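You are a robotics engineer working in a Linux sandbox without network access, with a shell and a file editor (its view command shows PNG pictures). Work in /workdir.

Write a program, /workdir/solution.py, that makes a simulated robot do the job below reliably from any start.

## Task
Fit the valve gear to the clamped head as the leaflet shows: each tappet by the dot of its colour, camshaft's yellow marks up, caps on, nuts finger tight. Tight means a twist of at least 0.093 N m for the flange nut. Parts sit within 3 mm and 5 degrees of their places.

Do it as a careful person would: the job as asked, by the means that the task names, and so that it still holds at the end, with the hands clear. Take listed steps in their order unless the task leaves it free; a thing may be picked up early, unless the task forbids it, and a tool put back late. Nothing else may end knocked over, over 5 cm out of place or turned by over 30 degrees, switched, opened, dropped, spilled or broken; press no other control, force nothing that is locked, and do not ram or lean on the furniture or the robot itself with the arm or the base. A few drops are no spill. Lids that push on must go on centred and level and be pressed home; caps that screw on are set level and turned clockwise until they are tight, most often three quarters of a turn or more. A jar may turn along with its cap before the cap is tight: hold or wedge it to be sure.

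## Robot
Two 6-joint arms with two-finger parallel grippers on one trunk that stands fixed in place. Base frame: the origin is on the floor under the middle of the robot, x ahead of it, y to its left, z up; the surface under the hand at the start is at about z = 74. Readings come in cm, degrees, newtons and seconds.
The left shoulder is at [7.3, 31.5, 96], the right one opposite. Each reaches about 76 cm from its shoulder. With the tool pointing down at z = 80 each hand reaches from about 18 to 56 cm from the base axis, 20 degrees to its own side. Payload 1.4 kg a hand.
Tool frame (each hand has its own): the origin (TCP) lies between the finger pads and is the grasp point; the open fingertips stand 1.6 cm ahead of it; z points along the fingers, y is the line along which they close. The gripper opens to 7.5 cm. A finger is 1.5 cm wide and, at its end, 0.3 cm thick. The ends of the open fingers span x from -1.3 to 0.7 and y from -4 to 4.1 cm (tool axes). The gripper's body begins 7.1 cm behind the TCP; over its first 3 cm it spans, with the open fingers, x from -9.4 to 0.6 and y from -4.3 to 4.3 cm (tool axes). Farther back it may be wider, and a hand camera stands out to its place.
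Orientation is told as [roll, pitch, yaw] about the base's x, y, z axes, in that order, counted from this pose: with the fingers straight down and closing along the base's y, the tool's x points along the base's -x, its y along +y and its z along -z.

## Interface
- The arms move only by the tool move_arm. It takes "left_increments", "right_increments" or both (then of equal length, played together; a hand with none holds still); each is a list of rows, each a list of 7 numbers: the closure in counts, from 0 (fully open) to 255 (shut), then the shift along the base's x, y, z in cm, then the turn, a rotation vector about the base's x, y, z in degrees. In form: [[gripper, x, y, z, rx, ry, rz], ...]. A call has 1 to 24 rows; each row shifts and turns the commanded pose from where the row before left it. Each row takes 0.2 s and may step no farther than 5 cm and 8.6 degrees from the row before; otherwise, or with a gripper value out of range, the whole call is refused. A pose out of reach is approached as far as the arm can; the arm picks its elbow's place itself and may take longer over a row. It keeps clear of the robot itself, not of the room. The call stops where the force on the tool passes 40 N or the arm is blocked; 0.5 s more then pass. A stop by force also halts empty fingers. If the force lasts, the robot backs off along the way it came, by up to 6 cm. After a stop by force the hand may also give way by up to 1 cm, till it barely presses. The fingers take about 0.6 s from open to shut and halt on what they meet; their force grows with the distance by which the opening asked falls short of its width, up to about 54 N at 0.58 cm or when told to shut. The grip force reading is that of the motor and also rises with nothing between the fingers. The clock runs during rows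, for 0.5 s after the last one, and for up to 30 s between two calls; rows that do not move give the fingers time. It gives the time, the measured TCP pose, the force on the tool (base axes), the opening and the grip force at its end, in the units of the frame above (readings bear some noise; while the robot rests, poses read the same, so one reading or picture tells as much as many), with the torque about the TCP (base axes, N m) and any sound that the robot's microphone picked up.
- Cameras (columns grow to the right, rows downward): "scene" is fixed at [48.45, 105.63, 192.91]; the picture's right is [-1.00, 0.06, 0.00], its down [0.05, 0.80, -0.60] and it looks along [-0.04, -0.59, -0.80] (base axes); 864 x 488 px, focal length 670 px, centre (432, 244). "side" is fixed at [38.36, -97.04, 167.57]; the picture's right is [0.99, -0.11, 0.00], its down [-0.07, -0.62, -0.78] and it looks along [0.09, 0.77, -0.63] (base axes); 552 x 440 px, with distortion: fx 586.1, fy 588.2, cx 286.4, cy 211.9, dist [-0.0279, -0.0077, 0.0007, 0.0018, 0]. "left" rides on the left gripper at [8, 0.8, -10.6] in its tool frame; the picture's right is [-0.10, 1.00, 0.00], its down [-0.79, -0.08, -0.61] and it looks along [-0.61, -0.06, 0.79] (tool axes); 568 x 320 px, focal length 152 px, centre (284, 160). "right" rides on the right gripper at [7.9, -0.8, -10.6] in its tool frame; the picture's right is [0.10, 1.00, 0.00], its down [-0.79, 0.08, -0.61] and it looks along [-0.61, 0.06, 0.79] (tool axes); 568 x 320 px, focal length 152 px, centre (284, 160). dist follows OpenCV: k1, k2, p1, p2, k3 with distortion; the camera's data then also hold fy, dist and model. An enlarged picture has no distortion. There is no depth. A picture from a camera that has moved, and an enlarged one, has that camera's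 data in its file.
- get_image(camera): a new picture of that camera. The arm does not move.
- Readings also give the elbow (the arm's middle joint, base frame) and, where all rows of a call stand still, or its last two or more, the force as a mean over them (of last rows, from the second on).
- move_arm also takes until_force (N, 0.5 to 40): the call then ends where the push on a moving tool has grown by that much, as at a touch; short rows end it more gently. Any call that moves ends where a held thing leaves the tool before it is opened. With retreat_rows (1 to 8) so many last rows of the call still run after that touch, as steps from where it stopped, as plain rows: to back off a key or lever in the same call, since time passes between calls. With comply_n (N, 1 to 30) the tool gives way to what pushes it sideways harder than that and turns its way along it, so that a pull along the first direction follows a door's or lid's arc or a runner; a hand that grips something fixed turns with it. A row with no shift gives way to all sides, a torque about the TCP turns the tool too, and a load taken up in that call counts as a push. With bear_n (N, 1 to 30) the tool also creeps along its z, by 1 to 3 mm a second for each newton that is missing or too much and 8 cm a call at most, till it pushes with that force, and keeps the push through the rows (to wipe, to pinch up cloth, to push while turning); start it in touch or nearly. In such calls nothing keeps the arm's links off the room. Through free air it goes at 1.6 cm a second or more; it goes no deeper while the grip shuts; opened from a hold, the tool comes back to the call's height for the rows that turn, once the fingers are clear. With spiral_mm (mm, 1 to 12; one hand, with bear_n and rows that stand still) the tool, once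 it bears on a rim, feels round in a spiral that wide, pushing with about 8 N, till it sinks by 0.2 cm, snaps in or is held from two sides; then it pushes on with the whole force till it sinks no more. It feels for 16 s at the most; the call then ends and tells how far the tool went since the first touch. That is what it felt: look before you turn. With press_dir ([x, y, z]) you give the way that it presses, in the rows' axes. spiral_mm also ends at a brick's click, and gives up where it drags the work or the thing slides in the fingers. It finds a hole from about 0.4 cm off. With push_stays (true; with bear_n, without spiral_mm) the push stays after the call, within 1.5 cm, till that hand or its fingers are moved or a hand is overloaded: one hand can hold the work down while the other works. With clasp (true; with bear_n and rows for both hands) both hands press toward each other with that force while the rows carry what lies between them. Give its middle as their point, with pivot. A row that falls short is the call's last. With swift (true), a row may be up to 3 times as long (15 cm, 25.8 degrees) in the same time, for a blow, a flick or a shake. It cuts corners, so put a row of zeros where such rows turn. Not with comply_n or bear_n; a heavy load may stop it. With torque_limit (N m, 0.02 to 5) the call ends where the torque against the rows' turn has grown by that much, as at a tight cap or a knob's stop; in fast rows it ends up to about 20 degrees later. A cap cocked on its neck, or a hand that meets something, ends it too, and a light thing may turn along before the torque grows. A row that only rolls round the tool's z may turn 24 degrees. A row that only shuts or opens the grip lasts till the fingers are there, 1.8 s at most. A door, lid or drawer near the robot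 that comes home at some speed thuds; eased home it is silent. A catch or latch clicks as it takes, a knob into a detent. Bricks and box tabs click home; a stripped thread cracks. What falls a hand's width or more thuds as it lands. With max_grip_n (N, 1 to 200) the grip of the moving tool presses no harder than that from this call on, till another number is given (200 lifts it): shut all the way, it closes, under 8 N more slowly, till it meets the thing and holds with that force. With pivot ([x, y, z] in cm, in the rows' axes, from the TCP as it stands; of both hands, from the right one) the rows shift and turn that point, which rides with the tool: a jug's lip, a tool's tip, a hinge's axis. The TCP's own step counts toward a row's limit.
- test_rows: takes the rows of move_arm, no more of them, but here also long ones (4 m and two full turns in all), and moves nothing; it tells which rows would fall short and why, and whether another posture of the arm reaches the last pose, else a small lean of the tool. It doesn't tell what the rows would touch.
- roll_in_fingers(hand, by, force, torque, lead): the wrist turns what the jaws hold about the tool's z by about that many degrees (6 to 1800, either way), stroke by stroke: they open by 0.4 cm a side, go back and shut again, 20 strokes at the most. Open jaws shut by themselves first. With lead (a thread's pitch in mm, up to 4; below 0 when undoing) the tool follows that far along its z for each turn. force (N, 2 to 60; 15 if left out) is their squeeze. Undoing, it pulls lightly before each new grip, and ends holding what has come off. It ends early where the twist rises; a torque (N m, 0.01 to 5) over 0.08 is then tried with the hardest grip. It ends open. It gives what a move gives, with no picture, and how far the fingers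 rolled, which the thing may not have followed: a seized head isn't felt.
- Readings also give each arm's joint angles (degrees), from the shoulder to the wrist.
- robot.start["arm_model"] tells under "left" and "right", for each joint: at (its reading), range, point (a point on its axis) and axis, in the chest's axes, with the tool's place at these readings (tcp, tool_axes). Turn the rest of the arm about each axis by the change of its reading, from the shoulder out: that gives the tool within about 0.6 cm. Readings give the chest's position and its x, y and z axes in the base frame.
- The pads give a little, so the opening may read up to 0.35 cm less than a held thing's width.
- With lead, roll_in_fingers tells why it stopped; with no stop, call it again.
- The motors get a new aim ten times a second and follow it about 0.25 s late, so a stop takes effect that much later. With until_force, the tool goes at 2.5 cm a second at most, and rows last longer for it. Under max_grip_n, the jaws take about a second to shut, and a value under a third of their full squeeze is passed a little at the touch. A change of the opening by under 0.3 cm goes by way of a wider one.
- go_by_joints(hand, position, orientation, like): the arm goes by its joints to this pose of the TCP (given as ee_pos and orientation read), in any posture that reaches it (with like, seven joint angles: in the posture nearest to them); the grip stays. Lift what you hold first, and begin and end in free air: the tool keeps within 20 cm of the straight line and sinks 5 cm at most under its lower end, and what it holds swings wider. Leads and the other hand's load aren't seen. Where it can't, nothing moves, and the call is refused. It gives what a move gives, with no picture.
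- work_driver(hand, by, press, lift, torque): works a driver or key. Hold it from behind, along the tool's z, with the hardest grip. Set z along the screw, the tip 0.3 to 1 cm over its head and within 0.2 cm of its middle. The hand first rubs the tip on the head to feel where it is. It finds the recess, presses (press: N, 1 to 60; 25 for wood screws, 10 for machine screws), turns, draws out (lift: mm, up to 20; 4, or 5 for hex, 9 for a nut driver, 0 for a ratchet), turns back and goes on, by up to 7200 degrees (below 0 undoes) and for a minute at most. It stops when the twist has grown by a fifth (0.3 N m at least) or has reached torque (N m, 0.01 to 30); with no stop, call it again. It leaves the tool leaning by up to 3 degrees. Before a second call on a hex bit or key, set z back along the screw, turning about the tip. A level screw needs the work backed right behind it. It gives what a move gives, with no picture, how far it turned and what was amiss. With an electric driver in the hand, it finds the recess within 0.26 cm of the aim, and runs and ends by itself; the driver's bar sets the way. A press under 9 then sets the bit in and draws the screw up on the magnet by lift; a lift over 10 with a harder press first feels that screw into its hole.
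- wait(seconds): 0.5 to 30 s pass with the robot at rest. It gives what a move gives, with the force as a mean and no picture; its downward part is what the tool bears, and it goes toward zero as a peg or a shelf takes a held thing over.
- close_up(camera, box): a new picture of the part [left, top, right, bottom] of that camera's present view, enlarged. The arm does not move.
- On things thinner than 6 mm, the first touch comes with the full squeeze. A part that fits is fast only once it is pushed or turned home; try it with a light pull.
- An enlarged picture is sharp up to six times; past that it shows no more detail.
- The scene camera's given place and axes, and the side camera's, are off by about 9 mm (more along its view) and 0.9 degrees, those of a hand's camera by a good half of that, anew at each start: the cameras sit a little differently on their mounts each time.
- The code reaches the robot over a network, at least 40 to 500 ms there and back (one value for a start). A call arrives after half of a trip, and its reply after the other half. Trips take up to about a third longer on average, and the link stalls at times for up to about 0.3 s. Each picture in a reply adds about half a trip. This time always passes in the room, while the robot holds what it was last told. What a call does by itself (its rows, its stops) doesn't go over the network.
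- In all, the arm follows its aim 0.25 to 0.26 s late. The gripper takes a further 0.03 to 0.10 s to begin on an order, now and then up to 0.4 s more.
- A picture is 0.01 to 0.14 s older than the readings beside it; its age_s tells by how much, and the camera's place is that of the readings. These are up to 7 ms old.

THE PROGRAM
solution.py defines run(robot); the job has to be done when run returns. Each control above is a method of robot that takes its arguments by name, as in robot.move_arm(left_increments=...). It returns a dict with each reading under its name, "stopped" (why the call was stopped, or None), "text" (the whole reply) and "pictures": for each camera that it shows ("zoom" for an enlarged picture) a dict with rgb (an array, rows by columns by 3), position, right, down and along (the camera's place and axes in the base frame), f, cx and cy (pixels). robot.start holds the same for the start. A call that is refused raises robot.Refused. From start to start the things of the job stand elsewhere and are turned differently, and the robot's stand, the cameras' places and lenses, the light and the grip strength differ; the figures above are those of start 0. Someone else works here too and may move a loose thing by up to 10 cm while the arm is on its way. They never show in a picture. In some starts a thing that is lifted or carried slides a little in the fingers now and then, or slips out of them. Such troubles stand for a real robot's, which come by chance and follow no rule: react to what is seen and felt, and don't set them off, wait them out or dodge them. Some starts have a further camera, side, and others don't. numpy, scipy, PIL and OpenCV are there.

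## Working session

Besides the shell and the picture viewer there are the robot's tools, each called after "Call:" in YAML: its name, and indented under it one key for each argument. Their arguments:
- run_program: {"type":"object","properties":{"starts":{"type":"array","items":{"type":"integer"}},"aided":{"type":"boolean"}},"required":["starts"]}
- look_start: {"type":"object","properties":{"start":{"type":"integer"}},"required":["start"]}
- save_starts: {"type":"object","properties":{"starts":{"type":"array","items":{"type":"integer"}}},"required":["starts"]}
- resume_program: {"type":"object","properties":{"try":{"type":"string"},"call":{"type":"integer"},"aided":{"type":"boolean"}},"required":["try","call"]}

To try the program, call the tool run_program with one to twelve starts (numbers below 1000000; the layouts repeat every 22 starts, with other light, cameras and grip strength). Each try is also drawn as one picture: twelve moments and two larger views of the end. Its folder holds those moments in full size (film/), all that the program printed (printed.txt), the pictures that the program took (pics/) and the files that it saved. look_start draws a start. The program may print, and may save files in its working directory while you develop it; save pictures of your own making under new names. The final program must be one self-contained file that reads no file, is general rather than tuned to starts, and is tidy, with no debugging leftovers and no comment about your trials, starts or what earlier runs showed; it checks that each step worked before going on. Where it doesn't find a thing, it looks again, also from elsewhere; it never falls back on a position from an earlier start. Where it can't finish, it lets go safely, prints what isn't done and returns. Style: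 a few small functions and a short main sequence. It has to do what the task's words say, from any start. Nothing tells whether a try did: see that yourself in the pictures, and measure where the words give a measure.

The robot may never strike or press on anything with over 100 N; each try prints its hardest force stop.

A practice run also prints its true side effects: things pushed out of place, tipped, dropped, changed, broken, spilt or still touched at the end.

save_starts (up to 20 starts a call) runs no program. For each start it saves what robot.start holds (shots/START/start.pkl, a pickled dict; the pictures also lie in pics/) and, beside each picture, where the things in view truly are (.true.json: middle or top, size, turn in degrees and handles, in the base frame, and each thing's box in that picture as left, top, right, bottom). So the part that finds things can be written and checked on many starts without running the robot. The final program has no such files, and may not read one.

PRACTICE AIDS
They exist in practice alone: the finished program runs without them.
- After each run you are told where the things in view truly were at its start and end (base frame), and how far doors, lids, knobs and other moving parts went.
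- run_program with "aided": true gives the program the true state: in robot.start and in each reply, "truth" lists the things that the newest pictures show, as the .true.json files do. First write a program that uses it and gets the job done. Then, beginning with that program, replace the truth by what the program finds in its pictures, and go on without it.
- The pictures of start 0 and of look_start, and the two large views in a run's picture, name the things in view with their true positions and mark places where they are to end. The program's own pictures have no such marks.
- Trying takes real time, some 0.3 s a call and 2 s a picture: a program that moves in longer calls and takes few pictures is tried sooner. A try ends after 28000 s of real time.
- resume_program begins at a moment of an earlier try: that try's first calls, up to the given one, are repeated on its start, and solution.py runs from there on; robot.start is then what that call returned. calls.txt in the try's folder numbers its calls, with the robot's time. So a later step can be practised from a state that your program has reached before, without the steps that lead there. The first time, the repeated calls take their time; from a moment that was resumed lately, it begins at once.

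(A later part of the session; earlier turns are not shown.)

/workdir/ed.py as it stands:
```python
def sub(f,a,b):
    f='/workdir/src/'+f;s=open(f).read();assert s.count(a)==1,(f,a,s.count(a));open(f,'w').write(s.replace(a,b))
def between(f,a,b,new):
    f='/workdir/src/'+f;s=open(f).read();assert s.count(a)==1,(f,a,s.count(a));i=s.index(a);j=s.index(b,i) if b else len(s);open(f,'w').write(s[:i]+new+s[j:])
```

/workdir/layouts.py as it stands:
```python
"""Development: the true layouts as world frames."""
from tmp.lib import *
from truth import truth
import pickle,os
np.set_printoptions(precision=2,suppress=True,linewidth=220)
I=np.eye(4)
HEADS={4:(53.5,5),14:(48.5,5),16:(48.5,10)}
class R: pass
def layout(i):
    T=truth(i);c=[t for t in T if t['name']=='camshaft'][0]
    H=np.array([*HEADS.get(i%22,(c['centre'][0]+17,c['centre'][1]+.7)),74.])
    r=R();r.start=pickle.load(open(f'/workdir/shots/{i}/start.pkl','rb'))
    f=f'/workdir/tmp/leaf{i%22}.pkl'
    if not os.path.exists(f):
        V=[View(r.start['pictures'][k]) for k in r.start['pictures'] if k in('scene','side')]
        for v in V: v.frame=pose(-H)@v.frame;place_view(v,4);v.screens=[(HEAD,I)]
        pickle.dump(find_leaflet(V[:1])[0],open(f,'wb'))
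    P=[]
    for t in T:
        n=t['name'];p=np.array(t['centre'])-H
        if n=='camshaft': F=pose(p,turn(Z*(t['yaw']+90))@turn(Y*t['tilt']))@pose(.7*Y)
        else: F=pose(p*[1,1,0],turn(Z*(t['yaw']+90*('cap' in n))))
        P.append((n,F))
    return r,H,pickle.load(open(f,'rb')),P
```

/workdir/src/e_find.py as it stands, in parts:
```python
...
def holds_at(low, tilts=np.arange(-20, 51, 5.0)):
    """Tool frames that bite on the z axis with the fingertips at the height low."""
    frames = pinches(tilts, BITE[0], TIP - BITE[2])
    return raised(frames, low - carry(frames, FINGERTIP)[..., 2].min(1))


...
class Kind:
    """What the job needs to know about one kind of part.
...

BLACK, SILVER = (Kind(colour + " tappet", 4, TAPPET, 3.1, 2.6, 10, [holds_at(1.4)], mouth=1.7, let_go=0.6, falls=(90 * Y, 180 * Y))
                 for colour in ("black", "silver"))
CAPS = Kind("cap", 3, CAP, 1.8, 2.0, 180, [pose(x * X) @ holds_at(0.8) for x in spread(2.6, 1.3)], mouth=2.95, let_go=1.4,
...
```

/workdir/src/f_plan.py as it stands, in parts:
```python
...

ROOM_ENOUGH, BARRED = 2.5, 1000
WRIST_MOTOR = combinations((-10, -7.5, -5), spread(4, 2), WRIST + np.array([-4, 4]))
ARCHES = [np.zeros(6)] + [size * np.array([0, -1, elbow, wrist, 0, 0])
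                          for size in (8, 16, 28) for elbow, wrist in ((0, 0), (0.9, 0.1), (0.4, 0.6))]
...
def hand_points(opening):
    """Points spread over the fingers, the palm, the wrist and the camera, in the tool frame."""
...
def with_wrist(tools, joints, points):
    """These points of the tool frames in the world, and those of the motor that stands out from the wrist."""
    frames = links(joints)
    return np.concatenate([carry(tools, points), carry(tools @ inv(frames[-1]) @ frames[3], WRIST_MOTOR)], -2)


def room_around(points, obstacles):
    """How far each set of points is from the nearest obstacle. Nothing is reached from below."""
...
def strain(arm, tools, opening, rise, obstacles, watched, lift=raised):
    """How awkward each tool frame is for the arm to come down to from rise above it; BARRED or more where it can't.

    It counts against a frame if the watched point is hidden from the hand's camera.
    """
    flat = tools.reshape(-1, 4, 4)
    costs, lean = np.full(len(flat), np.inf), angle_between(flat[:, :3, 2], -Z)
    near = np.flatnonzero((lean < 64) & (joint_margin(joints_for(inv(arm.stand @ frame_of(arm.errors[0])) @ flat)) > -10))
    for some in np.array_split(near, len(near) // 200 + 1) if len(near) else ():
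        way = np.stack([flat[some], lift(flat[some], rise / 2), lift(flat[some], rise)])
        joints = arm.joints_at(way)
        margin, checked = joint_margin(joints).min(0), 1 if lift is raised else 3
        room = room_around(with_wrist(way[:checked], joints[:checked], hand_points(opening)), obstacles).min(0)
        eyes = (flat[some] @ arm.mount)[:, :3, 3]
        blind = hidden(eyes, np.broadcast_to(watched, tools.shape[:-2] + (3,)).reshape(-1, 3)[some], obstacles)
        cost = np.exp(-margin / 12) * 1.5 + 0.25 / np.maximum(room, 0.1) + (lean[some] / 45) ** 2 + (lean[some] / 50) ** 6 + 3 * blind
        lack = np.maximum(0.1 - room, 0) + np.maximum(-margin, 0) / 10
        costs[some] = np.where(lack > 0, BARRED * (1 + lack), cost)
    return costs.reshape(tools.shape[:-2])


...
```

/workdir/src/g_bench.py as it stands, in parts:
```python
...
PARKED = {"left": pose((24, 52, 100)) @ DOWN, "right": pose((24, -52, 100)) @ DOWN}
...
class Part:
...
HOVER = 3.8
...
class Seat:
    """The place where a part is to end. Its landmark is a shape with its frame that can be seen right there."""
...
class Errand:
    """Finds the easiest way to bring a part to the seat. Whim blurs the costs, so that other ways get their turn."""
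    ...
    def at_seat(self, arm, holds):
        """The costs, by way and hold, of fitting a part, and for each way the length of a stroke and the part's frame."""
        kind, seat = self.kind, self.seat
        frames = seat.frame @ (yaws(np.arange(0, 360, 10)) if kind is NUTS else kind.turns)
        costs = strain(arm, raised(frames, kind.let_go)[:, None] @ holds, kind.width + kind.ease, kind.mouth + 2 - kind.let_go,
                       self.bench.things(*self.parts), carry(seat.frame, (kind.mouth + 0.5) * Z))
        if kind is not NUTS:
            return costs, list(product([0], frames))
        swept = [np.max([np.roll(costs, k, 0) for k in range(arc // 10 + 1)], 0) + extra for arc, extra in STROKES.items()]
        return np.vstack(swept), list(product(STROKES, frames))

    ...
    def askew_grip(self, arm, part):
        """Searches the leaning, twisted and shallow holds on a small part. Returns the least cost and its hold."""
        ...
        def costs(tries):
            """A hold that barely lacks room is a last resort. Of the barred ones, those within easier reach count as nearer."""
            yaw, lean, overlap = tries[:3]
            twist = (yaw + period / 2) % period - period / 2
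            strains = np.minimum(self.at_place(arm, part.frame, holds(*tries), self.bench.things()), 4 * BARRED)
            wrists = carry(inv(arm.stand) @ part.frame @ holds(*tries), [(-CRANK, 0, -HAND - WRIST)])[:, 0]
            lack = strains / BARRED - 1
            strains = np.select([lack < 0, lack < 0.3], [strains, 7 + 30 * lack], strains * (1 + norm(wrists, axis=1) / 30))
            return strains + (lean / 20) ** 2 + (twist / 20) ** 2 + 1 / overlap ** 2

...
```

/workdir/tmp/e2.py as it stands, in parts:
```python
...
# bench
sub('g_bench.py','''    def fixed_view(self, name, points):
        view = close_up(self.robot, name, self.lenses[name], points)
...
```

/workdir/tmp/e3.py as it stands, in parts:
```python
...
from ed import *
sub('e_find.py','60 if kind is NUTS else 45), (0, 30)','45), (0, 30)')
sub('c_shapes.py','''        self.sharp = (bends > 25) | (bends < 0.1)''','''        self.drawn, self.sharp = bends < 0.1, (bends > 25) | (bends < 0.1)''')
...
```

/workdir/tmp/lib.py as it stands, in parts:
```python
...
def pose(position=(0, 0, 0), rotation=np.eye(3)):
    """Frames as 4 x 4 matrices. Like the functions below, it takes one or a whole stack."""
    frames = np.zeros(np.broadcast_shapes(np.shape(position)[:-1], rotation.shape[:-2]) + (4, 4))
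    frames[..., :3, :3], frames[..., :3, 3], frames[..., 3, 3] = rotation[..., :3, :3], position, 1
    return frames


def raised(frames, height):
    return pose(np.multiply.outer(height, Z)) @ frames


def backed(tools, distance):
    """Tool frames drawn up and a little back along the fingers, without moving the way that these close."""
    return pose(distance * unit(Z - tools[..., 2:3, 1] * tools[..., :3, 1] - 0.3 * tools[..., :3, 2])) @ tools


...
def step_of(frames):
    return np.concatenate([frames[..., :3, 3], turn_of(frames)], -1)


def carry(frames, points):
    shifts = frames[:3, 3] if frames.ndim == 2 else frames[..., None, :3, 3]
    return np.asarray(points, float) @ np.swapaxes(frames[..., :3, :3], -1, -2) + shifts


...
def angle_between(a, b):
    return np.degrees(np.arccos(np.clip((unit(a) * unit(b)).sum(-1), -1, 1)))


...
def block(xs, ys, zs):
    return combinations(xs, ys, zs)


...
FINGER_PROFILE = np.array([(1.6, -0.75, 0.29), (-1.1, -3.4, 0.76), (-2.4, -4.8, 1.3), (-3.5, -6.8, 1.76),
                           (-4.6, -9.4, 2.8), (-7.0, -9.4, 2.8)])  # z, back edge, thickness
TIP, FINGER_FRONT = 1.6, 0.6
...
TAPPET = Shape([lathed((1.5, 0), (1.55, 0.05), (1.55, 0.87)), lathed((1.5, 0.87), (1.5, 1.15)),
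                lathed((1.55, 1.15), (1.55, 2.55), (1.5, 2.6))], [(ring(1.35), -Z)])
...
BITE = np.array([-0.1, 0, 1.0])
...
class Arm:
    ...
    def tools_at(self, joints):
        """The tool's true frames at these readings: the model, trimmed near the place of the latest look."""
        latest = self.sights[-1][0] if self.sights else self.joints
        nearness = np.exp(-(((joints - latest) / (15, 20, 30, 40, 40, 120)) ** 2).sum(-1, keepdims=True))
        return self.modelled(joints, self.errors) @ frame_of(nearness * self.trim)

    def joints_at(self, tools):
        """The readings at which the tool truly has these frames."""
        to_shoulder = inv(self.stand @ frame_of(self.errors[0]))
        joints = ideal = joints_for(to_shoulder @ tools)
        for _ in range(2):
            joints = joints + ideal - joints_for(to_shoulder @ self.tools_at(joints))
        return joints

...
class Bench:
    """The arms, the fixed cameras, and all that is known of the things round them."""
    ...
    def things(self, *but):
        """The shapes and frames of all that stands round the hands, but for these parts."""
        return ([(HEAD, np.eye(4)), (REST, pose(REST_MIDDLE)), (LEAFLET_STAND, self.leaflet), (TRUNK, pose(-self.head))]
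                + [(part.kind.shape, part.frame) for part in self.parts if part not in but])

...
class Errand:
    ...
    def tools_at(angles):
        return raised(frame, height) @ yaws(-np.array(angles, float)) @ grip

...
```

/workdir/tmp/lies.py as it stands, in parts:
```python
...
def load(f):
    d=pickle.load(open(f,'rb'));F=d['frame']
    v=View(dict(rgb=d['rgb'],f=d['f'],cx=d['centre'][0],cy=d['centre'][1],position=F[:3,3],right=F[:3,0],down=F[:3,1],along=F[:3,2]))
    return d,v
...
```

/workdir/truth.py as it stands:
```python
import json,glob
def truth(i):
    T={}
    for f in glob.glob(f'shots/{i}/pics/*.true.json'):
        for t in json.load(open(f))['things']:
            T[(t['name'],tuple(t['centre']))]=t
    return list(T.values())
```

```bash
cd /workdir && for s in 45 46 48 51 52 54 58 59 60 62 63; do echo "== $s"; awk '/SEAT/{seat=$4" "$5" "$NF} /PICK/{lean=$0; sub(/.*lean /,"",lean); sub(/ .*/,"",lean)} / FIT /{fit=1} /bearings NONE/{if(fit)n++} /sunk/{k++; if(k==1){first=$0; sub(/.*sunk \(array/,"",first); sub(/\), .F.*/,"",first)}} /fitted/{if(n>0||k>1)print seat, "lean",lean,"none",n,"sunk",k,first,$4; n=0;k=0;fit=0}' runs/034_start$s/log.txt; done; sed -n '/^def place_view/,$p' src/a_geo.py; grep -v identify runs/034_start62/log.txt | tail -32 | head -14| cut -c1-220
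```

```text
== 45
silver tappet -16 lean 30 none 0 sunk 3 ([-0.04, -0.11,  1.02, -0.16, -0.47,  0.01] 
silver tappet -2.6 lean 20 none 2 sunk 3 ([ 0.09, -0.03,  1.17, -0.37, -0.1 ,  0.05] 
silver tappet 16 lean 20 none 1 sunk 1 ([ 0.03, -0.13,  0.38, -0.12,  0.03, -0.26] 
== 46
silver tappet -2.6 lean 15 none 2 sunk 3 ([ 0.15,  0.04,  1.27, -0.18, -0.52,  0.09] 
camshaft at 0 lean 10 none 1 sunk 1 ([ 0.03, -0.1 ,  0.92, -0.05, -0.01,  0.14] 
== 48
black tappet -11.9 lean 35 none  sunk 3 ([-0.13, -0.12,  1.29, -0.2 ,  0.44,  0.09] 
silver tappet -16 lean 40 none 0 sunk 3 ([-0.24, -0.13,  1.27, -0.3 ,  0.73, -0.14] 
== 51
black tappet -11.9 lean 35 none  sunk 3 ([-0.15,  0.17,  1.09,  0.17,  0.38, -0.03] 
black tappet 6.7 lean 45 none 2 sunk 3 ([-0.21, -0.16,  1.17, -0.31,  0.43, -0.06] 
silver tappet -16 lean 40 none 0 sunk 3 ([-0.11, -0.26,  1.12, -0.6 ,  0.29, -0.03] 
== 52
silver tappet -16 lean 30 none 0 sunk 3 ([-0.03,  0.01,  1.25, -0.2 , -0.11,  0.06] 
silver tappet -2.6 lean 25 none 1 sunk 0 ([-0.03,  0.01,  1.25, -0.2 , -0.11,  0.06] RAISED
silver tappet -2.6 lean 10 none 0 sunk 3 ([-0.11, -0.07,  1.24,  0.  ,  0.17,  0.19] 
silver tappet 16 lean 20 none 2 sunk 1 ([-0.16,  0.01,  0.64,  0.24, -0.02, -0.35] 
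camshaft at 0 lean 15 none 2 sunk 1 ([ 0.17,  0.08,  1.18,  0.23, -0.32,  0.06] 
== 54
black tappet -11.9 lean 50 none 5 sunk 3 ([-0.58,  0.3 ,  1.26,  0.95,  1.67,  0.03] RAISED
black tappet -6.7 lean 45 none 3 sunk 3 ([-0.43,  0.4 ,  1.53,  1.09,  1.59, -0.01] 
black tappet 6.7 lean 45 none 0 sunk 3 ([-0.3 , -0.08,  1.27, -0.29,  0.52, -0.2 ] 
== 58
black tappet 6.7 lean 0 none 0 sunk 3 ([-0.07, -0.01,  1.26,  0.06,  0.24,  0.01] 
silver tappet -2.6 lean 20 none 2 sunk 3 ([-0.  ,  0.02,  1.14, -0.23,  0.3 , -0.04] 
silver tappet 2.6 lean 10 none 0 sunk 3 ([ 0.01,  0.01,  1.32, -0.02, -0.17,  0.27] 
silver tappet 16 lean 15 none 2 sunk 1 ([-0.02,  0.06,  0.75,  0.03,  0.12,  0.03] 
== 59
silver tappet -16 lean 40 none 0 sunk 3 ([-0.14, -0.22,  1.39, -0.62,  0.2 , -0.  ] 
== 60
black tappet 6.7 lean 20 none 0 sunk 3 ([-0.2 , -0.05,  1.2 , -0.29,  0.36, -0.13] 
black tappet 11.9 lean 15 none 0 sunk 7 ([-0.05, -0.05,  1.98, -0.17,  0.48,  0.08] RAISED
silver tappet -2.6 lean 15 none 1 sunk 1 ([ 0.1 , -0.03,  0.78, -0.05, -0.12,  0.09] 
silver tappet 16 lean 20 none 2 sunk 1 ([-0.02,  0.06,  0.68, -0.05,  0.01, -0.24] 
== 62
black tappet 6.7 lean 20 none 0 sunk 3 ([-0.02, -0.08,  1.23, -0.17,  0.04, -0.02] 
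== 63
silver tappet -16 lean 10 none 2 sunk 3 ([ 0.05,  0.01,  1.29,  0.07,  0.24, -0.29] 
cap at 0 lean 45 none 0 sunk 3 ([-0.21, -0.07,  2.74, -0.2 ,  1.89,  0.32] 
def place_view(view, doubt):
    """Corrects the view's frame by the deck; doubt is how far off the deck may seem. Returns the marks used."""
    guess = view.frame
    if doubt > 1:
        slide_onto_deck(view, doubt)
    slack = np.array([doubt] * 3 + [2 * doubt] * 3)
    for reach, least, noise in ((0.9, 0.65, 0.15), (0.6, 0.7, 0.06), (0.3, 0.8, 0.02), (0.2, 0.8, 0.012))[doubt <= 1:]:
        places, pixels = deck_marks(view, reach, least)
        if len(places) < 4:
            break
        scale = norm(places - view.eye, axis=1, keepdims=True) / view.f

        so_far = step_of(inv(guess) @ view.frame)

        def misses(more):
            off = (view.project(places, guess @ frame_of(so_far + more)) - pixels) * scale / noise
            return np.r_[off.ravel(), (so_far + more) / slack]

        fit = least_squares(misses, np.zeros(6), loss="cauchy", f_scale=2)
        view.frame = guess @ frame_of(so_far + fit.x)
        good = norm(fit.fun[:-6].reshape(-1, 2), axis=1) < 5
    else:
        if good.sum() >= 5 and np.ptp(places[good, 0]) > 1:
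            return places[good], pixels[good]
    view.frame = guess
    return None
243 422s   felt -0.07
244 422s   bearings deck [ 0.01 -0.11  0.01]
245 422s   seen [  0.01  -0.02   0.12  -0.05   0.61 140.21] 0.76
245 422s   fitted 
245 422s DONE black tappet at x = 0, y = 6.7 real 522 cpu 58
245 422s SEAT black tappet at x = 0, y = 11.9
245 422s  PICK left black tappet lie 0 [ 25.96  26.79  -0.06   0.     0.   170.  ] loose lean 59 [-17.  89.  22.  12.  -3.  -3.]
250 447s   measure True [-0.64  0.4   0.06  0.    0.    0.  ] 0.68 lie 0 rival 0.68
250 447s   picked RAISED [4.5]
250 447s ## black tappet at x = 0, y = 11.9: it stood differently from how it had seemed
251 451s ## black tappet at x = 0, y = 11.9: no hand could reach one
252 460s ## black tappet at x = 0, y = 11.9: no hand could reach one
253 470s ## black tappet at x = 0, y = 11.9: no hand could reach one
254 479s ## black tappet at x = 0, y = 11.9: no hand could reach one
```

```bash
cd /workdir && sed -n '1,/^def place_view/p' src/a_geo.py
```

```text
"""Fits tappets, camshaft, caps and nuts to the clamped cylinder head.

Lengths are in cm and angles in degrees. The world frame is the head's own: its origin lies on the
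bench under the head's middle, y runs along the bores away from the red fork, and z points up.
Every picture is placed in that frame by the dots and bolt holes on the head's deck.
"""
from contextlib import suppress
from functools import cached_property, lru_cache, partial
from itertools import product

import cv2
import numpy as np
from numpy.linalg import inv, norm
from scipy.optimize import differential_evolution, least_squares
from scipy.spatial import ConvexHull
from scipy.spatial.transform import Rotation

# ---------------------------------------------------------------- dimensions

BENCH_IN_BASE = 74.0
DECK = 8.1
BORES = np.array([-16.0, -11.9, -6.7, -2.6, 2.6, 6.7, 11.9, 16.0])
DOTS = np.array([(-3.0, y, DECK) for y in BORES])
BOLT_HOLES = np.array([(x, y, DECK) for x in (-4.8, 4.8) for y in (-16.6, -9.3, -3, 3, 9.3, 16.6)])
PEDESTALS = (0.0, -19.5, 19.5)
TAPPET_SEAT, BEARING = DECK - 1.7, DECK + 2.9
STUD_X, STUD_TOP = 2.7, DECK + 5.85
X, Y, Z = np.eye(3)


# ---------------------------------------------------------------- poses

def unit(v):
    return v / norm(v, axis=-1, keepdims=True)


def turn(vectors):
    """The rotation matrices of rotation vectors."""
    vectors = np.array(vectors, float)
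    return Rotation.from_rotvec(vectors.reshape(-1, 3), degrees=True).as_matrix().reshape(vectors.shape + (3,))


def turn_of(frames):
    vectors = Rotation.from_matrix(frames[..., :3, :3].reshape(-1, 3, 3)).as_rotvec(degrees=True)
    return vectors.reshape(frames.shape[:-2] + (3,))


def pose(position=(0, 0, 0), rotation=np.eye(3)):
    """Frames as 4 x 4 matrices. Like the functions below, it takes one or a whole stack."""
    frames = np.zeros(np.broadcast_shapes(np.shape(position)[:-1], rotation.shape[:-2]) + (4, 4))
    frames[..., :3, :3], frames[..., :3, 3], frames[..., 3, 3] = rotation[..., :3, :3], position, 1
    return frames


def raised(frames, height):
    return pose(np.multiply.outer(height, Z)) @ frames


def backed(tools, distance):
    """Tool frames drawn up and a little back along the fingers, without moving the way that these close."""
    return pose(distance * unit(Z - tools[..., 2:3, 1] * tools[..., :3, 1] - 0.3 * tools[..., :3, 2])) @ tools


def turned(vectors):
    return pose(rotation=turn(vectors))


def levelled(frame):
    """The frame with its z straight up."""
    return pose(frame[:3, 3], turn(np.degrees(np.arctan2(frame[1, 0] - frame[0, 1], frame[0, 0] + frame[1, 1])) * Z))


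def frame_of(step):
    """The frame of six numbers: a shift and a rotation vector."""
    return pose(step[..., :3], turn(step[..., 3:]))


def step_of(frames):
    return np.concatenate([frames[..., :3, 3], turn_of(frames)], -1)


def carry(frames, points):
    shifts = frames[:3, 3] if frames.ndim == 2 else frames[..., None, :3, 3]
    return np.asarray(points, float) @ np.swapaxes(frames[..., :3, :3], -1, -2) + shifts


def gap(a, b):
    """Distance and angle between frames."""
    step = step_of(inv(a) @ b)
    return norm(step[..., :3], axis=-1), norm(step[..., 3:], axis=-1)


def angle_between(a, b):
    return np.degrees(np.arccos(np.clip((unit(a) * unit(b)).sum(-1), -1, 1)))


def combinations(*values):
    """Every way to take one value from each list, a row each."""
    return np.stack(np.meshgrid(*values, indexing="ij"), -1).reshape(-1, len(values)).astype(float)


def spread(reach, step):
    return np.arange(-reach, reach + step / 2, step)


# ---------------------------------------------------------------- pictures

class View:
    """A picture, its camera's frame, and the shapes with their frames that screen things from it."""

    def __init__(self, picture):
        self.rgb = picture["rgb"].astype(np.float32)
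        self.f, self.centre = picture["f"], np.array([picture["cx"], picture["cy"]])
        self.size = np.array(self.rgb.shape[1::-1])
        u, _, v = np.linalg.svd(np.array([picture[axis] for axis in ("right", "down", "along")]).T)
        self.frame, self.screens = pose(picture["position"], u @ v), []
        shades = np.log(self.rgb + 20) @ np.float32([[0.33, 1.2, -0.7], [0.34, 0, 1.4], [0.33, -1.2, -0.7]])
        self.shades = {0: cv2.GaussianBlur(shades, (0, 0), 0.8)}

    @property
    def eye(self):
        return self.frame[:3, 3]

    @cached_property
    def bench_and_brass(self):
        """Which pixels have the bench's blue, and which the yellow of brass and of the camshaft's marks."""
        red, _, blue = cv2.split(cv2.GaussianBlur(self.rgb, (0, 0), 1.2))
        blueness = (blue - red) / (blue + red + 30)
        bench = np.median(blueness[blueness >= min(max(0.06, 0.7 * np.percentile(blueness, 85)), blueness.max())])
        return blueness > 0.6 * bench, blueness < bench - 0.37

    def project(self, points, frame=None):
        local = carry(inv(self.frame if frame is None else frame), points)
        return self.centre + self.f * local[..., :2] / np.maximum(local[..., 2:], 1e-3)

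    def at_height(self, pixels, height):
        flat = (np.asarray(pixels, float) - self.centre) / self.f
        rays = np.concatenate([flat, np.ones_like(flat[..., :1])], -1) @ self.frame[:3, :3].T
        return self.eye + rays * (height - self.eye[2]) / np.minimum(rays[..., 2:], -1e-3)

    def pixel_at(self, points):
        """The size of a pixel at about these points."""
        return np.mean(np.abs((points - self.eye) @ self.frame[:3, 2])) / self.f

    def holds(self, pixels, border=3):
        return ((pixels > border) & (pixels < self.size - border)).all(-1)

    def shows(self, points, swell=0.08):
        shown = self.holds(self.project(points))
        for shape, frame in self.screens:
            shown[shown] = ~shape.hides(frame, self.eye, points[shown], swell)
        return shown

    def softened(self, length, points):
        """Brightness and hue, blurred by about this length at those points."""
        level = int(max(0, round(2 * np.log2(length / self.pixel_at(points)))))
        if level not in self.shades:
            self.shades[level] = cv2.GaussianBlur(self.shades[0], (0, 0), 0.8 * 2 ** (level / 2))
        return self.shades[level]

    def colours(self, pixels, image=None):
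        """The colours at a two-dimensional array of pixel places."""
        places = np.clip(pixels - 0.5, -9, 9999).astype(np.float32)
        return cv2.remap(self.rgb if image is None else image, places, None, cv2.INTER_LINEAR,
                         borderMode=cv2.BORDER_REPLICATE)

    def plan(self, xs, ys, height, image=None):
        """The picture as it lies on a level plane, rows along x and columns along y."""
        return self.colours(self.project(combinations(xs, ys, [height]).reshape(len(xs), len(ys), 3)), image)


def greenness(rgb):
    return (rgb[..., 1] - (rgb[..., 0] + rgb[..., 2]) / 2) / (rgb.sum(-1) / 3 + 25)


def peak(scores):
    """The place of a score map's highest value, to a fraction of a cell, and that value."""
    at = np.array(np.unravel_index(scores.argmax(), scores.shape))
    if (at == 0).any() or (at == np.array(scores.shape) - 1).any():
        return at.astype(float), 0.0
    top = scores[tuple(at)]
    before, after = (np.array([scores[tuple(at + way * step)] for step in np.eye(2, dtype=int)]) for way in (-1, 1))
    return at + 0.5 * (before - after) / np.minimum(before + after - 2 * top, -1e-9), top


# ---------------------------------------------------------------- placing a camera by the head

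def disc_scores(view, cell, margin):
    """How much each spot of the deck looks like a bolt hole and like a dot, and the spots' x and y."""
    xs, ys = np.arange(-6 - margin, 6 + margin, cell), np.arange(-18 - margin, 18 + margin, cell)
    deck = view.plan(xs, ys, DECK)
    maps = []
    for image, radius, half, least in ((np.log(deck.max(-1) + 20), 0.5, 0.75, 0.06), (greenness(deck), 0.7, 0.8, 0.04)):
        n = int(round(half / cell))
        distance = np.hypot(*np.mgrid[-n:n + 1, -n:n + 1]) * cell
        disc = np.clip((distance - radius) / 0.12, -0.5, 0.5).astype(np.float32)
        disc = (disc - disc.mean()) / disc.std() / disc.size
        box = (2 * n + 1,) * 2
        contrast = np.sqrt(np.maximum(cv2.blur(image ** 2, box) - cv2.blur(image, box) ** 2, least ** 2))
        maps.append(cv2.filter2D(image, -1, disc) / contrast)
    return maps, xs, ys


def deck_marks(view, reach, least):
    """The deck's discs found within reach of where the view expects them: their places and their pixels."""
    cell = 0.05 if reach < 0.5 else 0.1
    maps, xs, ys = disc_scores(view, cell, reach + 0.3)
    n = int(round(reach / cell))
    places, pixels = [], []
    for scores, discs in zip(maps, (BOLT_HOLES, DOTS)):
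        for disc in discs:
            i, j = np.abs(xs - disc[0]).argmin() - n, np.abs(ys - disc[1]).argmin() - n
            at, score = peak(scores[i:i + 2 * n + 1, j:j + 2 * n + 1])
            pixel = view.project([xs[i] + at[0] * cell, ys[j] + at[1] * cell, DECK])
            if score > least and view.holds(pixel, 4):
                places.append(disc)
                pixels.append(pixel)
    return np.reshape(places, (-1, 3)), np.reshape(pixels, (-1, 2))


def slide_onto_deck(view, reach):
    """Shifts and turns the view's camera to where the deck's discs match best."""
    maps, xs, ys = disc_scores(view, 0.1, reach + 5)
    maps = [cv2.GaussianBlur(cv2.dilate(np.maximum(m - 0.5, 0), np.ones((7, 7))), (0, 0), 2)[::2, ::2].copy() for m in maps]
    cell, n = 0.2, int(reach / 0.2)
    steps = combinations([0], [0], spread(3, 1.5), spread(6, 3), spread(6, 3), spread(8, 2))
    moves = pose(DECK * Z) @ frame_of(steps) @ pose(-DECK * Z)
    totals = np.zeros((len(moves), 2 * n + 1, 2 * n + 1), np.float32)
    for scores, discs in zip(maps, (BOLT_HOLES, DOTS)):
        seen = view.at_height(view.project(carry(moves, discs)), DECK)[..., :2]
        corners = np.clip(np.round((seen - (xs[0], ys[0])) / cell) - n, 0, np.array(scores.shape) - 2 * n - 1)
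        for total, places in zip(totals, corners.astype(int)):
            for i, j in places:
                total += scores[i:i + 2 * n + 1, j:j + 2 * n + 1]
    best, i, j = np.unravel_index(totals.argmax(), totals.shape)
    view.frame = inv(pose([(i - n) * cell, (j - n) * cell, 0]) @ moves[best]) @ view.frame


def place_view(view, doubt):
```

```bash
cd /workdir && sed -n 72,135p runs/034_start60/log.txt | grep -v identify | cut -c1-200; echo; grep -B12 -A3 "hand's way" runs/034_start52/log.txt runs/034_start45/log.txt -h | cut -c1-200
```

```text
251 404s   seen [ -0.03  -0.02   0.04   0.79   0.07 139.58] 0.80
251 404s   fitted 
251 404s DONE black tappet at x = 0, y = 6.7 real 522 cpu 60
251 404s SEAT black tappet at x = 0, y = 11.9
251 404s  PICK left black tappet lie 0 [  1.15  25.81  -0.01   0.     0.   170.  ] firm lean 15 [ 18.  54.  80.  50. -13. -80.]
255 414s   measure True [-0.04  0.13  0.08  0.    0.    0.  ] 0.71 lie 0 rival 0.72
257 417s   measure True [-0.03  0.12  0.04  0.    0.    0.  ] 0.71 lie 0 rival 0.00
266 431s   glide  9 [ 0.06 -0.07  0.08]
268 435s   picked  [2.98]
268 435s  FIT 0 [  0.  42.  85.  54. -14. -88.]
270 440s   bearings deck [ 0.1   0.2  -0.04]
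271 440s   refit  [-0.05  0.    0.   -0.29 -0.29 -0.03] 0.76 0.76 open [2.98]
275 447s   glide  4 [0.01 0.03 0.  ]
276 447s   bearings deck [-0.01 -0.09  0.01]
277 447s   refit  [-0.    0.01  0.01  0.26 -0.42 -0.01] 0.74 0.79 open [2.98]
284 459s   glide  7 [0.01 0.03 0.16]
286 464s   sunk (array([-0.05, -0.05,  1.98, -0.17,  0.48,  0.08]), 'F', array([-1. , -0.7, 10. ]))
289 468s   bearings deck [ 0.09 -0.02 -0.05]
290 468s   refit  [-0.02  0.    0.03  0.17  0.27  0.  ] 0.77 0.78 open [2.98]
294 474s   glide  4 [-0.07 -0.06  0.08]
296 480s   sunk (array([0.05, 0.02, 1.92, 0.09, 0.01, 0.14]), 'F', array([1.4, 0.9, 9.5]))
297 496s !! None ['the left tool went since the first touch: [0.04, -0.1, 0.42]']
297 496s   sunk (array([-0.18,  0.13,  2.35,  0.77,  3.67, -0.42]), 'F', array([4.1, 0.2, 8.2]))
300 501s   bearings deck [ 0.03  0.05 -0.01]
301 501s   refit  [ 0.01 -0.   -0.02  0.04 -0.26  0.01] 0.80 0.79 open [2.98]
328 544s   glide  27 [-0.08 -0.06  0.07]
330 550s   sunk (array([ 0.03,  0.05,  1.9 ,  0.09, -0.15, -0.04]), 'F', array([ 1.1,  1. , 11. ]))
331 566s !! None ['the left tool went since the first touch: [0.21, -0.08, 0.73]']
331 566s   sunk (array([-0.33, -0.09,  2.62,  0.35,  6.85,  0.62]), 'F', array([ 4.7, -3.2,  7.7]))
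334 571s   bearings deck [ 0.07 -0.02  0.02]
335 571s   refit  [-0.    0.   -0.    0.19  0.28  0.01] 0.77 0.80 open [2.98]
342 583s   glide  7 [0.07 0.   0.11]
344 588s   sunk (array([-0.16, -0.03,  1.98, -0.3 ,  0.61,  0.24]), 'F', array([0.7, 0.9, 8.2]))
345 605s !! None ['the left tool went since the first touch: [0.73, 0.09, 0.27]']
345 605s   sunk (array([-0.83, -0.38,  2.25,  1.47,  1.4 ,  3.45]), 'F', array([5.8, 1.4, 6.5]))
347 610s   fitted RAISED
347 610s ## black tappet at x = 0, y = 11.9: it wouldn't go in
348 612s  PUT [-20.  37.   0.   0.   0. 150.]
355 630s   glide  5 [-0.06 -0.04 -0.05]
357 633s   let go at [-19.93  37.07   0.05   0.18  -0.12 150.  ] 2.98 [0.04, -0.04, 0.0]
360 638s   put 
360 638s  PICK left black tappet lie 0 [-19.9   37.02   0.     0.     0.   -40.  ] firm lean 0 [ 44.  25. 129.  28.   2. -74.]
363 642s   measure True [0.05 0.07 0.   0.   0.   0.  ] 0.73 lie 0 rival 0.71
365 645s   measure True [-0.05 -0.   -0.01  0.    0.    0.  ] 0.71 lie 0 rival 0.00
368 650s   glide  3 [0.02 0.01 0.04]
370 653s   picked  [2.98]
370 653s  FIT 0 [-13.  53.  61.  67.   1.  19.]
373 661s   bearings deck [ 0.01  0.1  -0.05]
374 661s   refit  [-0.12  0.   -0.01  0.19 -0.33 -0.  ] 0.81 0.80 open [2.98]
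381 672s   glide  7 [-0.04  0.07 -0.05]
382 672s   bearings deck [-0.03 -0.14 -0.01]
383 672s   refit  [ 0.01  0.01 -0.01 -0.19  0.23 -0.02] 0.78 0.77 open [2.98]
388 681s   glide  5 [0.   0.02 0.07]
390 686s   sunk (array([-0.1 ,  0.  ,  0.63,  0.02,  0.27,  0.12]), 'F', array([ 0.6, -1.2,  0.1]))
390 686s   let go at [  0.1   11.88   7.03  -0.4    0.06 170.12] 2.98 [0.06, 0.05, 0.02]
396 694s   bearings deck [-0.01 -0.05 -0.05]
400 701s   glide  4 [-0.1  -0.07 -0.03]
404 708s   felt 0.06
405 708s   bearings deck [ 0.01  0.1  -0.01]
406 708s   seen [ -0.01   0.03   0.04   0.66  -0.55 170.12] 0.80
406 708s   fitted 
406 708s DONE black tappet at x = 0, y = 11.9 real 871 cpu 70
406 708s SEAT silver tappet at x = 0, y = -16
406 708s  PICK left silver tappet lie 0 [ 11.21  38.88   0.1    0.     0.   170.  ] firm lean 30 [19. 61. 64. 26.  2.  1.]

387 668s DONE silver tappet at x = 0, y = -16 real 839 cpu 71
387 668s SEAT silver tappet at x = 0, y = -2.6
387 668s  PICK left silver tappet lie 0 [  3.94  30.7   -0.04   0.     0.   170.  ] firm lean 25 [ 1. 45. 94. 20. -1.  0.]
391 681s   measure True [0.03 0.   0.08 0.   0.   0.  ] 0.66 lie 0 rival 0.69
393 684s   measure True [ 0.   -0.22 -0.03  0.    0.    0.  ] 0.71 lie 0 rival 0.00
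400 696s   glide  7 [ 0.07 -0.03 -0.03]
402 700s   picked  [2.96]
402 700s  FIT 0 [-33.  63.  42.  64. -22.  53.]
405 708s   bearings NONE [-0.01 -0.06  0.07]
406 708s   refit  [ 0.02 -0.01  0.02  0.1  -0.03 -0.01] 0.67 0.68 open [2.96]
407 711s   glide RAISED 1 [ 1.19 -0.83  3.3 ]
407 711s   fitted RAISED
407 711s ## silver tappet at x = 0, y = -2.6: something was in the hand's way
408 713s  PUT [ -4.1  -6.    8.1   0.    0.  160. ]
414 726s   glide  4 [0.01 0.01 0.07]
416 730s   let go at [ -4.34  -5.78   7.78   0.73  -0.66 159.9 ] 2.96 [0.04, 0.0, -0.04]
--
176 268s   bearings deck [-0.11 -0.01 -0.05]
177 268s   refit  [ 0.03  0.    0.02 -0.44 -0.8   0.04] 0.73 0.73 open [2.97]
185 281s   glide  8 [ 0.1   0.05 -0.  ]
186 281s   bearings deck [-0.14 -0.19 -0.03]
187 281s   refit  [ 0.03 -0.   -0.04  0.43  0.09 -0.03] 0.74 0.73 open [2.97]
196 295s   glide  9 [0.03 0.04 0.03]
198 300s   sunk (array([ 0.08, -0.11,  0.92, -0.4 , -0.02, -0.03]), 'F', array([-0.6,  0.7, -0.4]))
198 300s   let go at [ 0.13 -6.73  7.32 -0.38 -0.16 39.97] 2.97 [0.02, 0.01, 0.0]
204 307s   bearings deck [0.13 0.05 0.03]
205 309s   glide RAISED 1 [ 0.09 -0.12  2.45]
205 309s   felt RAISED
205 309s   fitted RAISED
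205 309s ## black tappet at x = 0, y = -6.7: something was in the hand's way
206 311s  PICK right black tappet lie 0 [ 0.18 -6.73  7.11 -0.42 -0.29 40.  ] firm lean 15 [33. 36. 88. 38. -4. 12.]
212 324s   measure True [-0.51  0.22 -0.28  0.48  0.13 -0.  ] 0.74 lie 0 rival 0.75
214 328s   measure True [ 0.11 -0.   -0.15  0.    0.   -0.  ] 0.67 lie 0 rival 0.00
```

```bash
cd /workdir && grep -B5 -A6 "stood diff\|wasn't where" runs/034_start58/log.txt runs/034_start63/log.txt runs/034_start60/log.txt -h | grep -v identify | cut -c1-200; sed -n 1,12p runs/034_start60/calls.txt | cut -c1-200
```

```text
662 1066s DONE cap at x = 0, y = -19.5 real 1283 cpu 102
662 1066s SEAT cap at x = 0, y = 19.5
662 1066s  PICK right cap lie 0 [ 20.57 -31.76   0.01   0.     0.   145.43] firm lean 40 [  7.  83.  23.  40. -25.  35.]
665 1078s   measure True [-0.16 -0.38 -0.04  0.    0.    0.07] 0.78 lie 0 rival 0.78
665 1078s   picked RAISED [3.2]
665 1078s ## cap at x = 0, y = 19.5: it stood differently from how it had seemed
666 1082s  PICK right cap lie 0 [ 20.92 -31.54  -0.03   0.     0.   145.5 ] firm lean 45 [  7.  82.  28.  32. -27.  33.]
669 1092s   measure True [ 0.01 -0.01  0.05  0.    0.   -0.08] 0.79 lie 0 rival 0.79
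671 1096s   measure True [-0.03  0.01 -0.05  0.    0.   -0.08] 0.77 lie 0 rival 0.00
682 1113s   glide  11 [-0.23  0.12 -0.07]
684 1116s   picked  [1.75]
684 1116s  PUT [-17. -18.   0.  -0.  -0. -90.]
--
236 402s DONE black tappet at x = 0, y = 6.7 real 548 cpu 60
236 402s SEAT black tappet at x = 0, y = 11.9
236 402s  PICK left black tappet lie 0 [ 17.74  34.79  -0.13   0.     0.   170.  ] firm lean 40 [22. 80. 30. 33. -1.  3.]
239 409s   measure True [-0.59 -0.19  0.29  0.    0.   -0.  ] 0.74 lie 0 rival 0.75
239 409s   picked RAISED [4.48]
239 409s ## black tappet at x = 0, y = 11.9: it stood differently from how it had seemed
240 413s  PICK left black tappet lie 0 [ 18.36  34.88   0.17   0.     0.   170.  ] firm lean 45 [20. 75. 42. 20.  8. -6.]
243 417s   measure True [ 0.02  0.25  0.03  0.    0.   -0.  ] 0.73 lie 0 rival 0.73
245 420s   measure True [ 0.05  0.04  0.06  0.    0.   -0.  ] 0.73 lie 0 rival 0.00
253 434s   glide  8 [-0.03 -0.1  -0.11]
255 438s   picked  [2.96]
255 438s  FIT 0 [ -5.  22. 123.  -2.  25. -25.]
--
452 783s DONE silver tappet at x = 0, y = 2.6 real 904 cpu 76
452 783s SEAT silver tappet at x = 0, y = 16
452 783s  PICK left silver tappet lie 0 [ 14.03  21.51  -0.07   0.     0.   170.  ] firm lean 30 [ 14.  69.  48.  40. -16.  31.]
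455 792s   measure RAISED [0. 0. 0. 0. 0. 0.] 0.01 lie 0 rival 0.00
455 792s   picked RAISED [4.51]
455 792s ## silver tappet at x = 0, y = 16: it wasn't where it had been seen
460 799s survey cam(-16.9,0.1) nut(-8.3,-22.7) nut(-12.4,-22.0) nut(-10.7,-28.9) nut(-1.4,-41.3) nut(-19.9,-31.8) cap(15.4,-32.8) cap(7.4,-26.9) cap(5.1,-38.1) nut(-5.7,-49.1) sil(17.8,30.1) missing [
460 799s  PICK left silver tappet lie 0 [ 17.8   30.13  -0.04   0.     0.   170.  ] firm lean 40 [19. 73. 44. 26. -5.  8.]
463 809s   measure True [-0.33  0.07  0.09  0.    0.    0.  ] 0.65 lie 0 rival 0.66
465 812s   measure True [-0.04 -0.02  0.04  0.    0.    0.  ] 0.68 lie 0 rival 0.00
468 818s   glide  3 [-0.04  0.01 -0.1 ]
--
768 1298s DONE cap at x = 0, y = -19.5 real 1472 cpu 96
768 1298s SEAT cap at x = 0, y = 19.5
768 1298s  PICK right cap lie 0 [ 12.6  -22.6   -0.04   0.     0.    23.2 ] firm lean 30 [17. 73. 41. 37.  4. -7.]
771 1311s   measure RAISED [-0.  0.  0.  0.  0.  0.] 0.18 lie 0 rival 0.00
771 1311s   picked RAISED [3.2]
771 1311s ## cap at x = 0, y = 19.5: it wasn't where it had been seen
776 1319s survey nut(-13.5,-25.5) nut(4.8,-28.4) nut(-13.1,-38.1) nut(-2.6,-40.0) nut(-11.8,-41.8) nut(0.5,-46.2) cap(16.4,-17.4) missing []
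776 1319s  PICK right cap lie 0 [ 16.43 -17.37  -0.03   0.     0.    23.82] loose lean 32 [17. 71. 44. 35. 12. -9.]
779 1347s   measure True [ 0.02  0.34 -0.02  0.    0.    0.14] 0.79 lie 0 rival 0.79
781 1351s   measure True [-0.03 -0.01 -0.02  0.    0.   -0.03] 0.75 lie 0 rival 0.00
788 1362s   glide  7 [-0.07  0.02  0.07]
1 4.3 s move_arm
2 6.6 s move_arm
3 6.8 s close_up
4 7.4 s close_up
5 7.9 s close_up
6 8.2 s close_up
7 9.3 s move_arm
8 9.5 s close_up
9 10.7 s move_arm
10 10.9 s close_up
11 12.2 s move_arm
12 12.4 s close_up
```

```bash
cd /workdir && cp -r src tmp/src_034 && cat ed.py | head -20 && grep -h "set up" runs/034_start{45,52,60,49,62}/log.txt; sed -n 400,410p runs/034_start52/calls.txt; ls runs/034_start52/keep | grep '^040'; cat > tmp/e1.py <<'E'
from ed import *
between('f_plan.py','    for z in (1.6, 1.1','    return np.vstack(points)','''    for z in np.r_[TIP:-2.2:-0.45, -2.4:-4.7:-0.275]:
        back, thickness = (np.interp(-z, -FINGER_PROFILE[:, 0], FINGER_PROFILE[:, i]) for i in (1, 2))
        ys = opening / 2 + np.linspace(0, thickness, int(thickness / 0.65) + 2)
        rim = np.vstack([block([back], ys, [z]), block(np.linspace(back, FINGER_FRONT, 4)[1:], ys[[0, -1]], [z])])
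        points += [rim, rim * (1, -1, 1)]
''')
E
PYTHONPATH=. python3 tmp/e1.py; sed -n 8,26p src/f_plan.py; python3 -c "import dev;dev.load()"; cat > tmp/seat2.py <<'E'
import sys;sys.path.insert(0,'/workdir')
from layouts import *
print(len(hand_points(3.0)))
for i,side,y,J,hs in ((60,0,11.9,[0,42,85,54,-14,-88],(0,1.3,1.9)),(52,0,-2.6,[-33,63,42,64,-22,53],(0,2,4,6))):
    r,H,L,P=layout(i%22);b=Bench(r);b.head=H;b.leaflet=L
    a=b.arms[side];a.stand=pose(-H)@a.stand
    T=a.tools_at(np.array(J,float));bite=carry(T,BITE);print(H,bite);T=pose(np.array([0,y,8.4])-bite)@T
    for h in hs:
        t=raised(T,h);pts=with_wrist(t,a.joints_at(t),hand_points(3.0));rm=room_around(pts[:,None],b.things());print(h,rm.min(),pts[rm.argmin()],a.joints_at(t))
E
python3 tmp/seat2.py
```

```text
def sub(f,a,b):
    f='/workdir/src/'+f;s=open(f).read();assert s.count(a)==1,(f,a,s.count(a));open(f,'w').write(s.replace(a,b))
def between(f,a,b,new):
    f='/workdir/src/'+f;s=open(f).read();assert s.count(a)==1,(f,a,s.count(a));i=s.index(a);j=s.index(b,i) if b else len(s);open(f,'w').write(s[:i]+new+s[j:])
51 72s set up [45.02 -1.25 74.  ] [17.74 12.42  0.   -0.   -0.    1.54] ['s', 'b', 'b', 's', 's', 'b', 'b', 's']
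51 82s set up [48.39 -0.25 74.  ] [13.09 10.97  0.   -0.    0.    2.2 ] ['s', 'b', 'b', 's', 's', 'b', 'b', 's']
51 74s set up [47.39 10.54 74.  ] [21.46  2.48  0.    0.    0.    7.33] ['s', 'b', 'b', 's', 's', 'b', 'b', 's']
54 72s set up [42.99  4.81 74.  ] [ 19.46   3.7    0.     0.    -0.   -17.77] ['s', 'b', 'b', 's', 's', 'b', 'b', 's']
51 79s set up [ 49.21 -18.75  74.  ] [ 22.58   0.99   0.     0.     0.   -17.46] ['s', 'b', 'b', 's', 's', 'b', 'b', 's']
400 696.1 s move_arm
401 697.3 s move_arm
402 699.6 s move_arm
403 705.4 s move_arm
404 708.4 s move_arm
405 708.6 s close_up
406 709.1 s close_up
407 710.9 s move_arm
408 713.1 s move_arm
409 718.8 s move_arm
410 719.0 s close_up
0406_refit.jpg

@lru_cache
def hand_points(opening):
    """Points spread over the fingers, the palm, the wrist and the camera, in the tool frame."""
    points = [combinations(np.linspace(-9.6, 0.8, 6), np.linspace(-4.7, 4.7, 5), (-5.9, -10)),
              carry(pose((8, 0, -10.6), turn(-38 * Y)), combinations((-1.5, 0, 1.5), spread(2.6, 1.3), (0, -1.5, -3))),
              combinations((2.5, 5), (-1, 1), [-12]),
              lathed((4.5, -14), (4.5, -19), (4.5, -24), centre=(-CRANK, 0), sides=8)]
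    for z in np.r_[TIP:-2.2:-0.45, -2.4:-4.7:-0.275]:
        back, thickness = (np.interp(-z, -FINGER_PROFILE[:, 0], FINGER_PROFILE[:, i]) for i in (1, 2))
        ys = opening / 2 + np.linspace(0, thickness, int(thickness / 0.65) + 2)
        rim = np.vstack([block([back], ys, [z]), block(np.linspace(back, FINGER_FRONT, 4)[1:], ys[[0, -1]], [z])])
        points += [rim, rim * (1, -1, 1)]
    return np.vstack(points)


def with_wrist(tools, joints, points):
    """These points of the tool frames in the world, and those of the motor that stands out from the wrist."""
    frames = links(joints)
475
[48.5 10.  74. ] [-0.22 11.57  8.21]
0 -0.45572436842871156 [ 1.8  12.32  7.64] [  0.45  42.33  83.96  54.83 -13.99 -87.54]
1.3 -0.12775962337668245 [ 2.95 19.4  12.42] [  0.45  41.23  82.7   57.18 -13.99 -87.54]
1.9 -0.12775962337668245 [ 2.95 19.4  13.02] [  0.45  40.76  82.06  58.28 -13.99 -87.54]
[48.5  0.  74. ] [ 0.06 -1.72  8.38]
0 -0.6554035942000809 [ 1.72 -2.18  7.44] [-33.84  64.9   38.28  65.49 -21.84  52.11]
2 0.05825154421584777 [-2.83 -0.39 13.92] [-33.84  65.56  32.45  70.66 -21.84  52.11]
4 0.6342187684203964 [ 2.55 -0.87 14.27] [-33.84  68.73  21.56  78.38 -21.84  52.11]
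6 1.515671419664228 [ 2.03 -1.62 14.66] [-33.84  70.44  13.77  84.46 -21.84  52.11]
```

```bash
cd /workdir && cat > tmp/e1.py <<'E'
from ed import *
sub('f_plan.py','(lean < 64)','(lean < 75)')
sub('f_plan.py','''        costs[some] = np.where(lack > 0, BARRED * (1 + lack), cost)
''','''        costs[some] = np.where(lack > LAST_RESORT, BARRED * (1 + lack), cost + 12 * (lack > 0) + 30 * lack)
''')
sub('f_plan.py','ROOM_ENOUGH, BARRED = 2.5, 1000\n','ROOM_ENOUGH, BARRED = 2.5, 1000\nLAST_RESORT = 0.3  # how much room a hold may lack where there is no other\n')
sub('g_bench.py','''            """A hold that barely lacks room is a last resort. Of the barred ones, those within easier reach count as nearer."""''','''            """Of the barred holds, those within easier reach count as nearer to a good one."""''')
sub('g_bench.py','''            lack = strains / BARRED - 1
            strains = np.select([lack < 0, lack < 0.3], [strains, 7 + 30 * lack], strains * (1 + norm(wrists, axis=1) / 30))
''','''            strains *= 1 + (strains >= BARRED) * norm(wrists, axis=1) / 30
''')
sub('g_bench.py','kind.mouth + 2 - kind.let_go,','kind.mouth + 3 - kind.let_go,')
sub('e_find.py','''BLACK, SILVER = (Kind(colour + " tappet", 4, TAPPET, 3.1, 2.6, 10, [holds_at(1.4)], mouth=1.7, let_go=0.6, falls=(90 * Y, 180 * Y))
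                 for colour in ("black", "silver"))''','''TAPPET_HOLDS = [holds_at(1.4), pose(-0.3 * X) @ holds_at(1.4, np.arange(30, 46, 5.0))]
BLACK, SILVER = (Kind(colour + " tappet", 4, TAPPET, 3.1, 2.6, 10, TAPPET_HOLDS, mouth=1.7, let_go=0.6, falls=(90 * Y, 180 * Y))
                 for colour in ("black", "silver"))''')
E
PYTHONPATH=. python3 tmp/e1.py; python3 -c "import dev;dev.load()"; cat > tmp/far.py <<'E'
import sys;sys.path.insert(0,'/workdir')
from layouts import *
import tmp.lib as lib,time
r,H,L,P=layout(18);b=Bench(r);b.head=H;b.leaflet=L
for a in b.arms: a.stand=pose(-H)@a.stand;a.joints=a.joints_at(pose(-H)@PARKED[a.side])
D=lib.differential_evolution
def de(*a,**k):
    r=D(*a,**k);print('   x',r.x);return r
lib.differential_evolution=de
print(H,step_of(L))
for dx in (0,.5,1,1.5,2):
    p=Part(BLACK,pose((25.9+dx,26.7,0)));b.parts=[p];e=Errand(b,Seat(BLACK,(0,11.9,6.4)),0);a=b.arms[0];t=time.time()
    c,h=e.askew_grip(a,p);T=p.frame@h;pts=hand_points(4.5);rm=room_around(carry(T,pts)[:,None],b.things())
    print(dx,'%.1f'%c,'lean',angle_between(T[:3,2],-Z).round(),a.joints_at(T).round(),a.joints_at(backed(T,HOVER)).round(),rm.min(),pts[rm.argmin()],carry(T,pts)[:,2].min(),'%.0fs'%(time.time()-t))
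E
python3 tmp/far.py
```

```text
[ 48.5 -20.   74. ] [ 22.49   0.66   0.     0.    -0.   -17.06]
   x [-19.69   0.07   0.99  -0.1   56.7    0.35]
0 6.4 lean 57.0 [-19.  87.  24.  12.  -1.   1.] [-19.  77.  37.   9.  -1.   1.] 0.6919226524928064 [ 11.03  -2.6  -12.04] 0.1729806631232016 4s
   x [-19.25   0.02   0.65  -0.1   58.17   0.38]
0.5 8.6 lean 58.0 [-19.  88.  23.  10.  -1.   0.] [-19.  77.  37.   8.  -1.   0.] 0.382203953367954 [ 11.03  -2.6  -12.04] 0.0955509883419885 4s
   x [-17.03   0.2    0.56  -0.    58.57   0.36]
1 5380.5 lean 59.0 [-19.  93.  14.  15.   2.  -1.] [-19.  80.  31.  10.   2.  -1.] 0.14331451519291782 [ 11.03  -2.6  -12.04] 0.035828628798229456 1s
   x [-22.9    0.14   0.39  -0.02  59.09   0.38]
1.5 5407.8 lean 59.0 [-17.  93.  14.  14.  -5.   3.] [-17.  83.  25.  13.  -5.   3.] 0.26488499036868873 [ 11.03  -2.6  -12.04] 0.06622124759217218 1s
   x [-19.91   0.48   0.5   -0.07  58.5    0.33]
2 5437.9 lean 58.0 [-18.  93.  14.  15.  -1.   1.] [-18.  89.  14.  19.  -1.   1.] 0.29288847609927515 [ 11.03  -2.6  -12.04] 0.07322211902481879 2s
```

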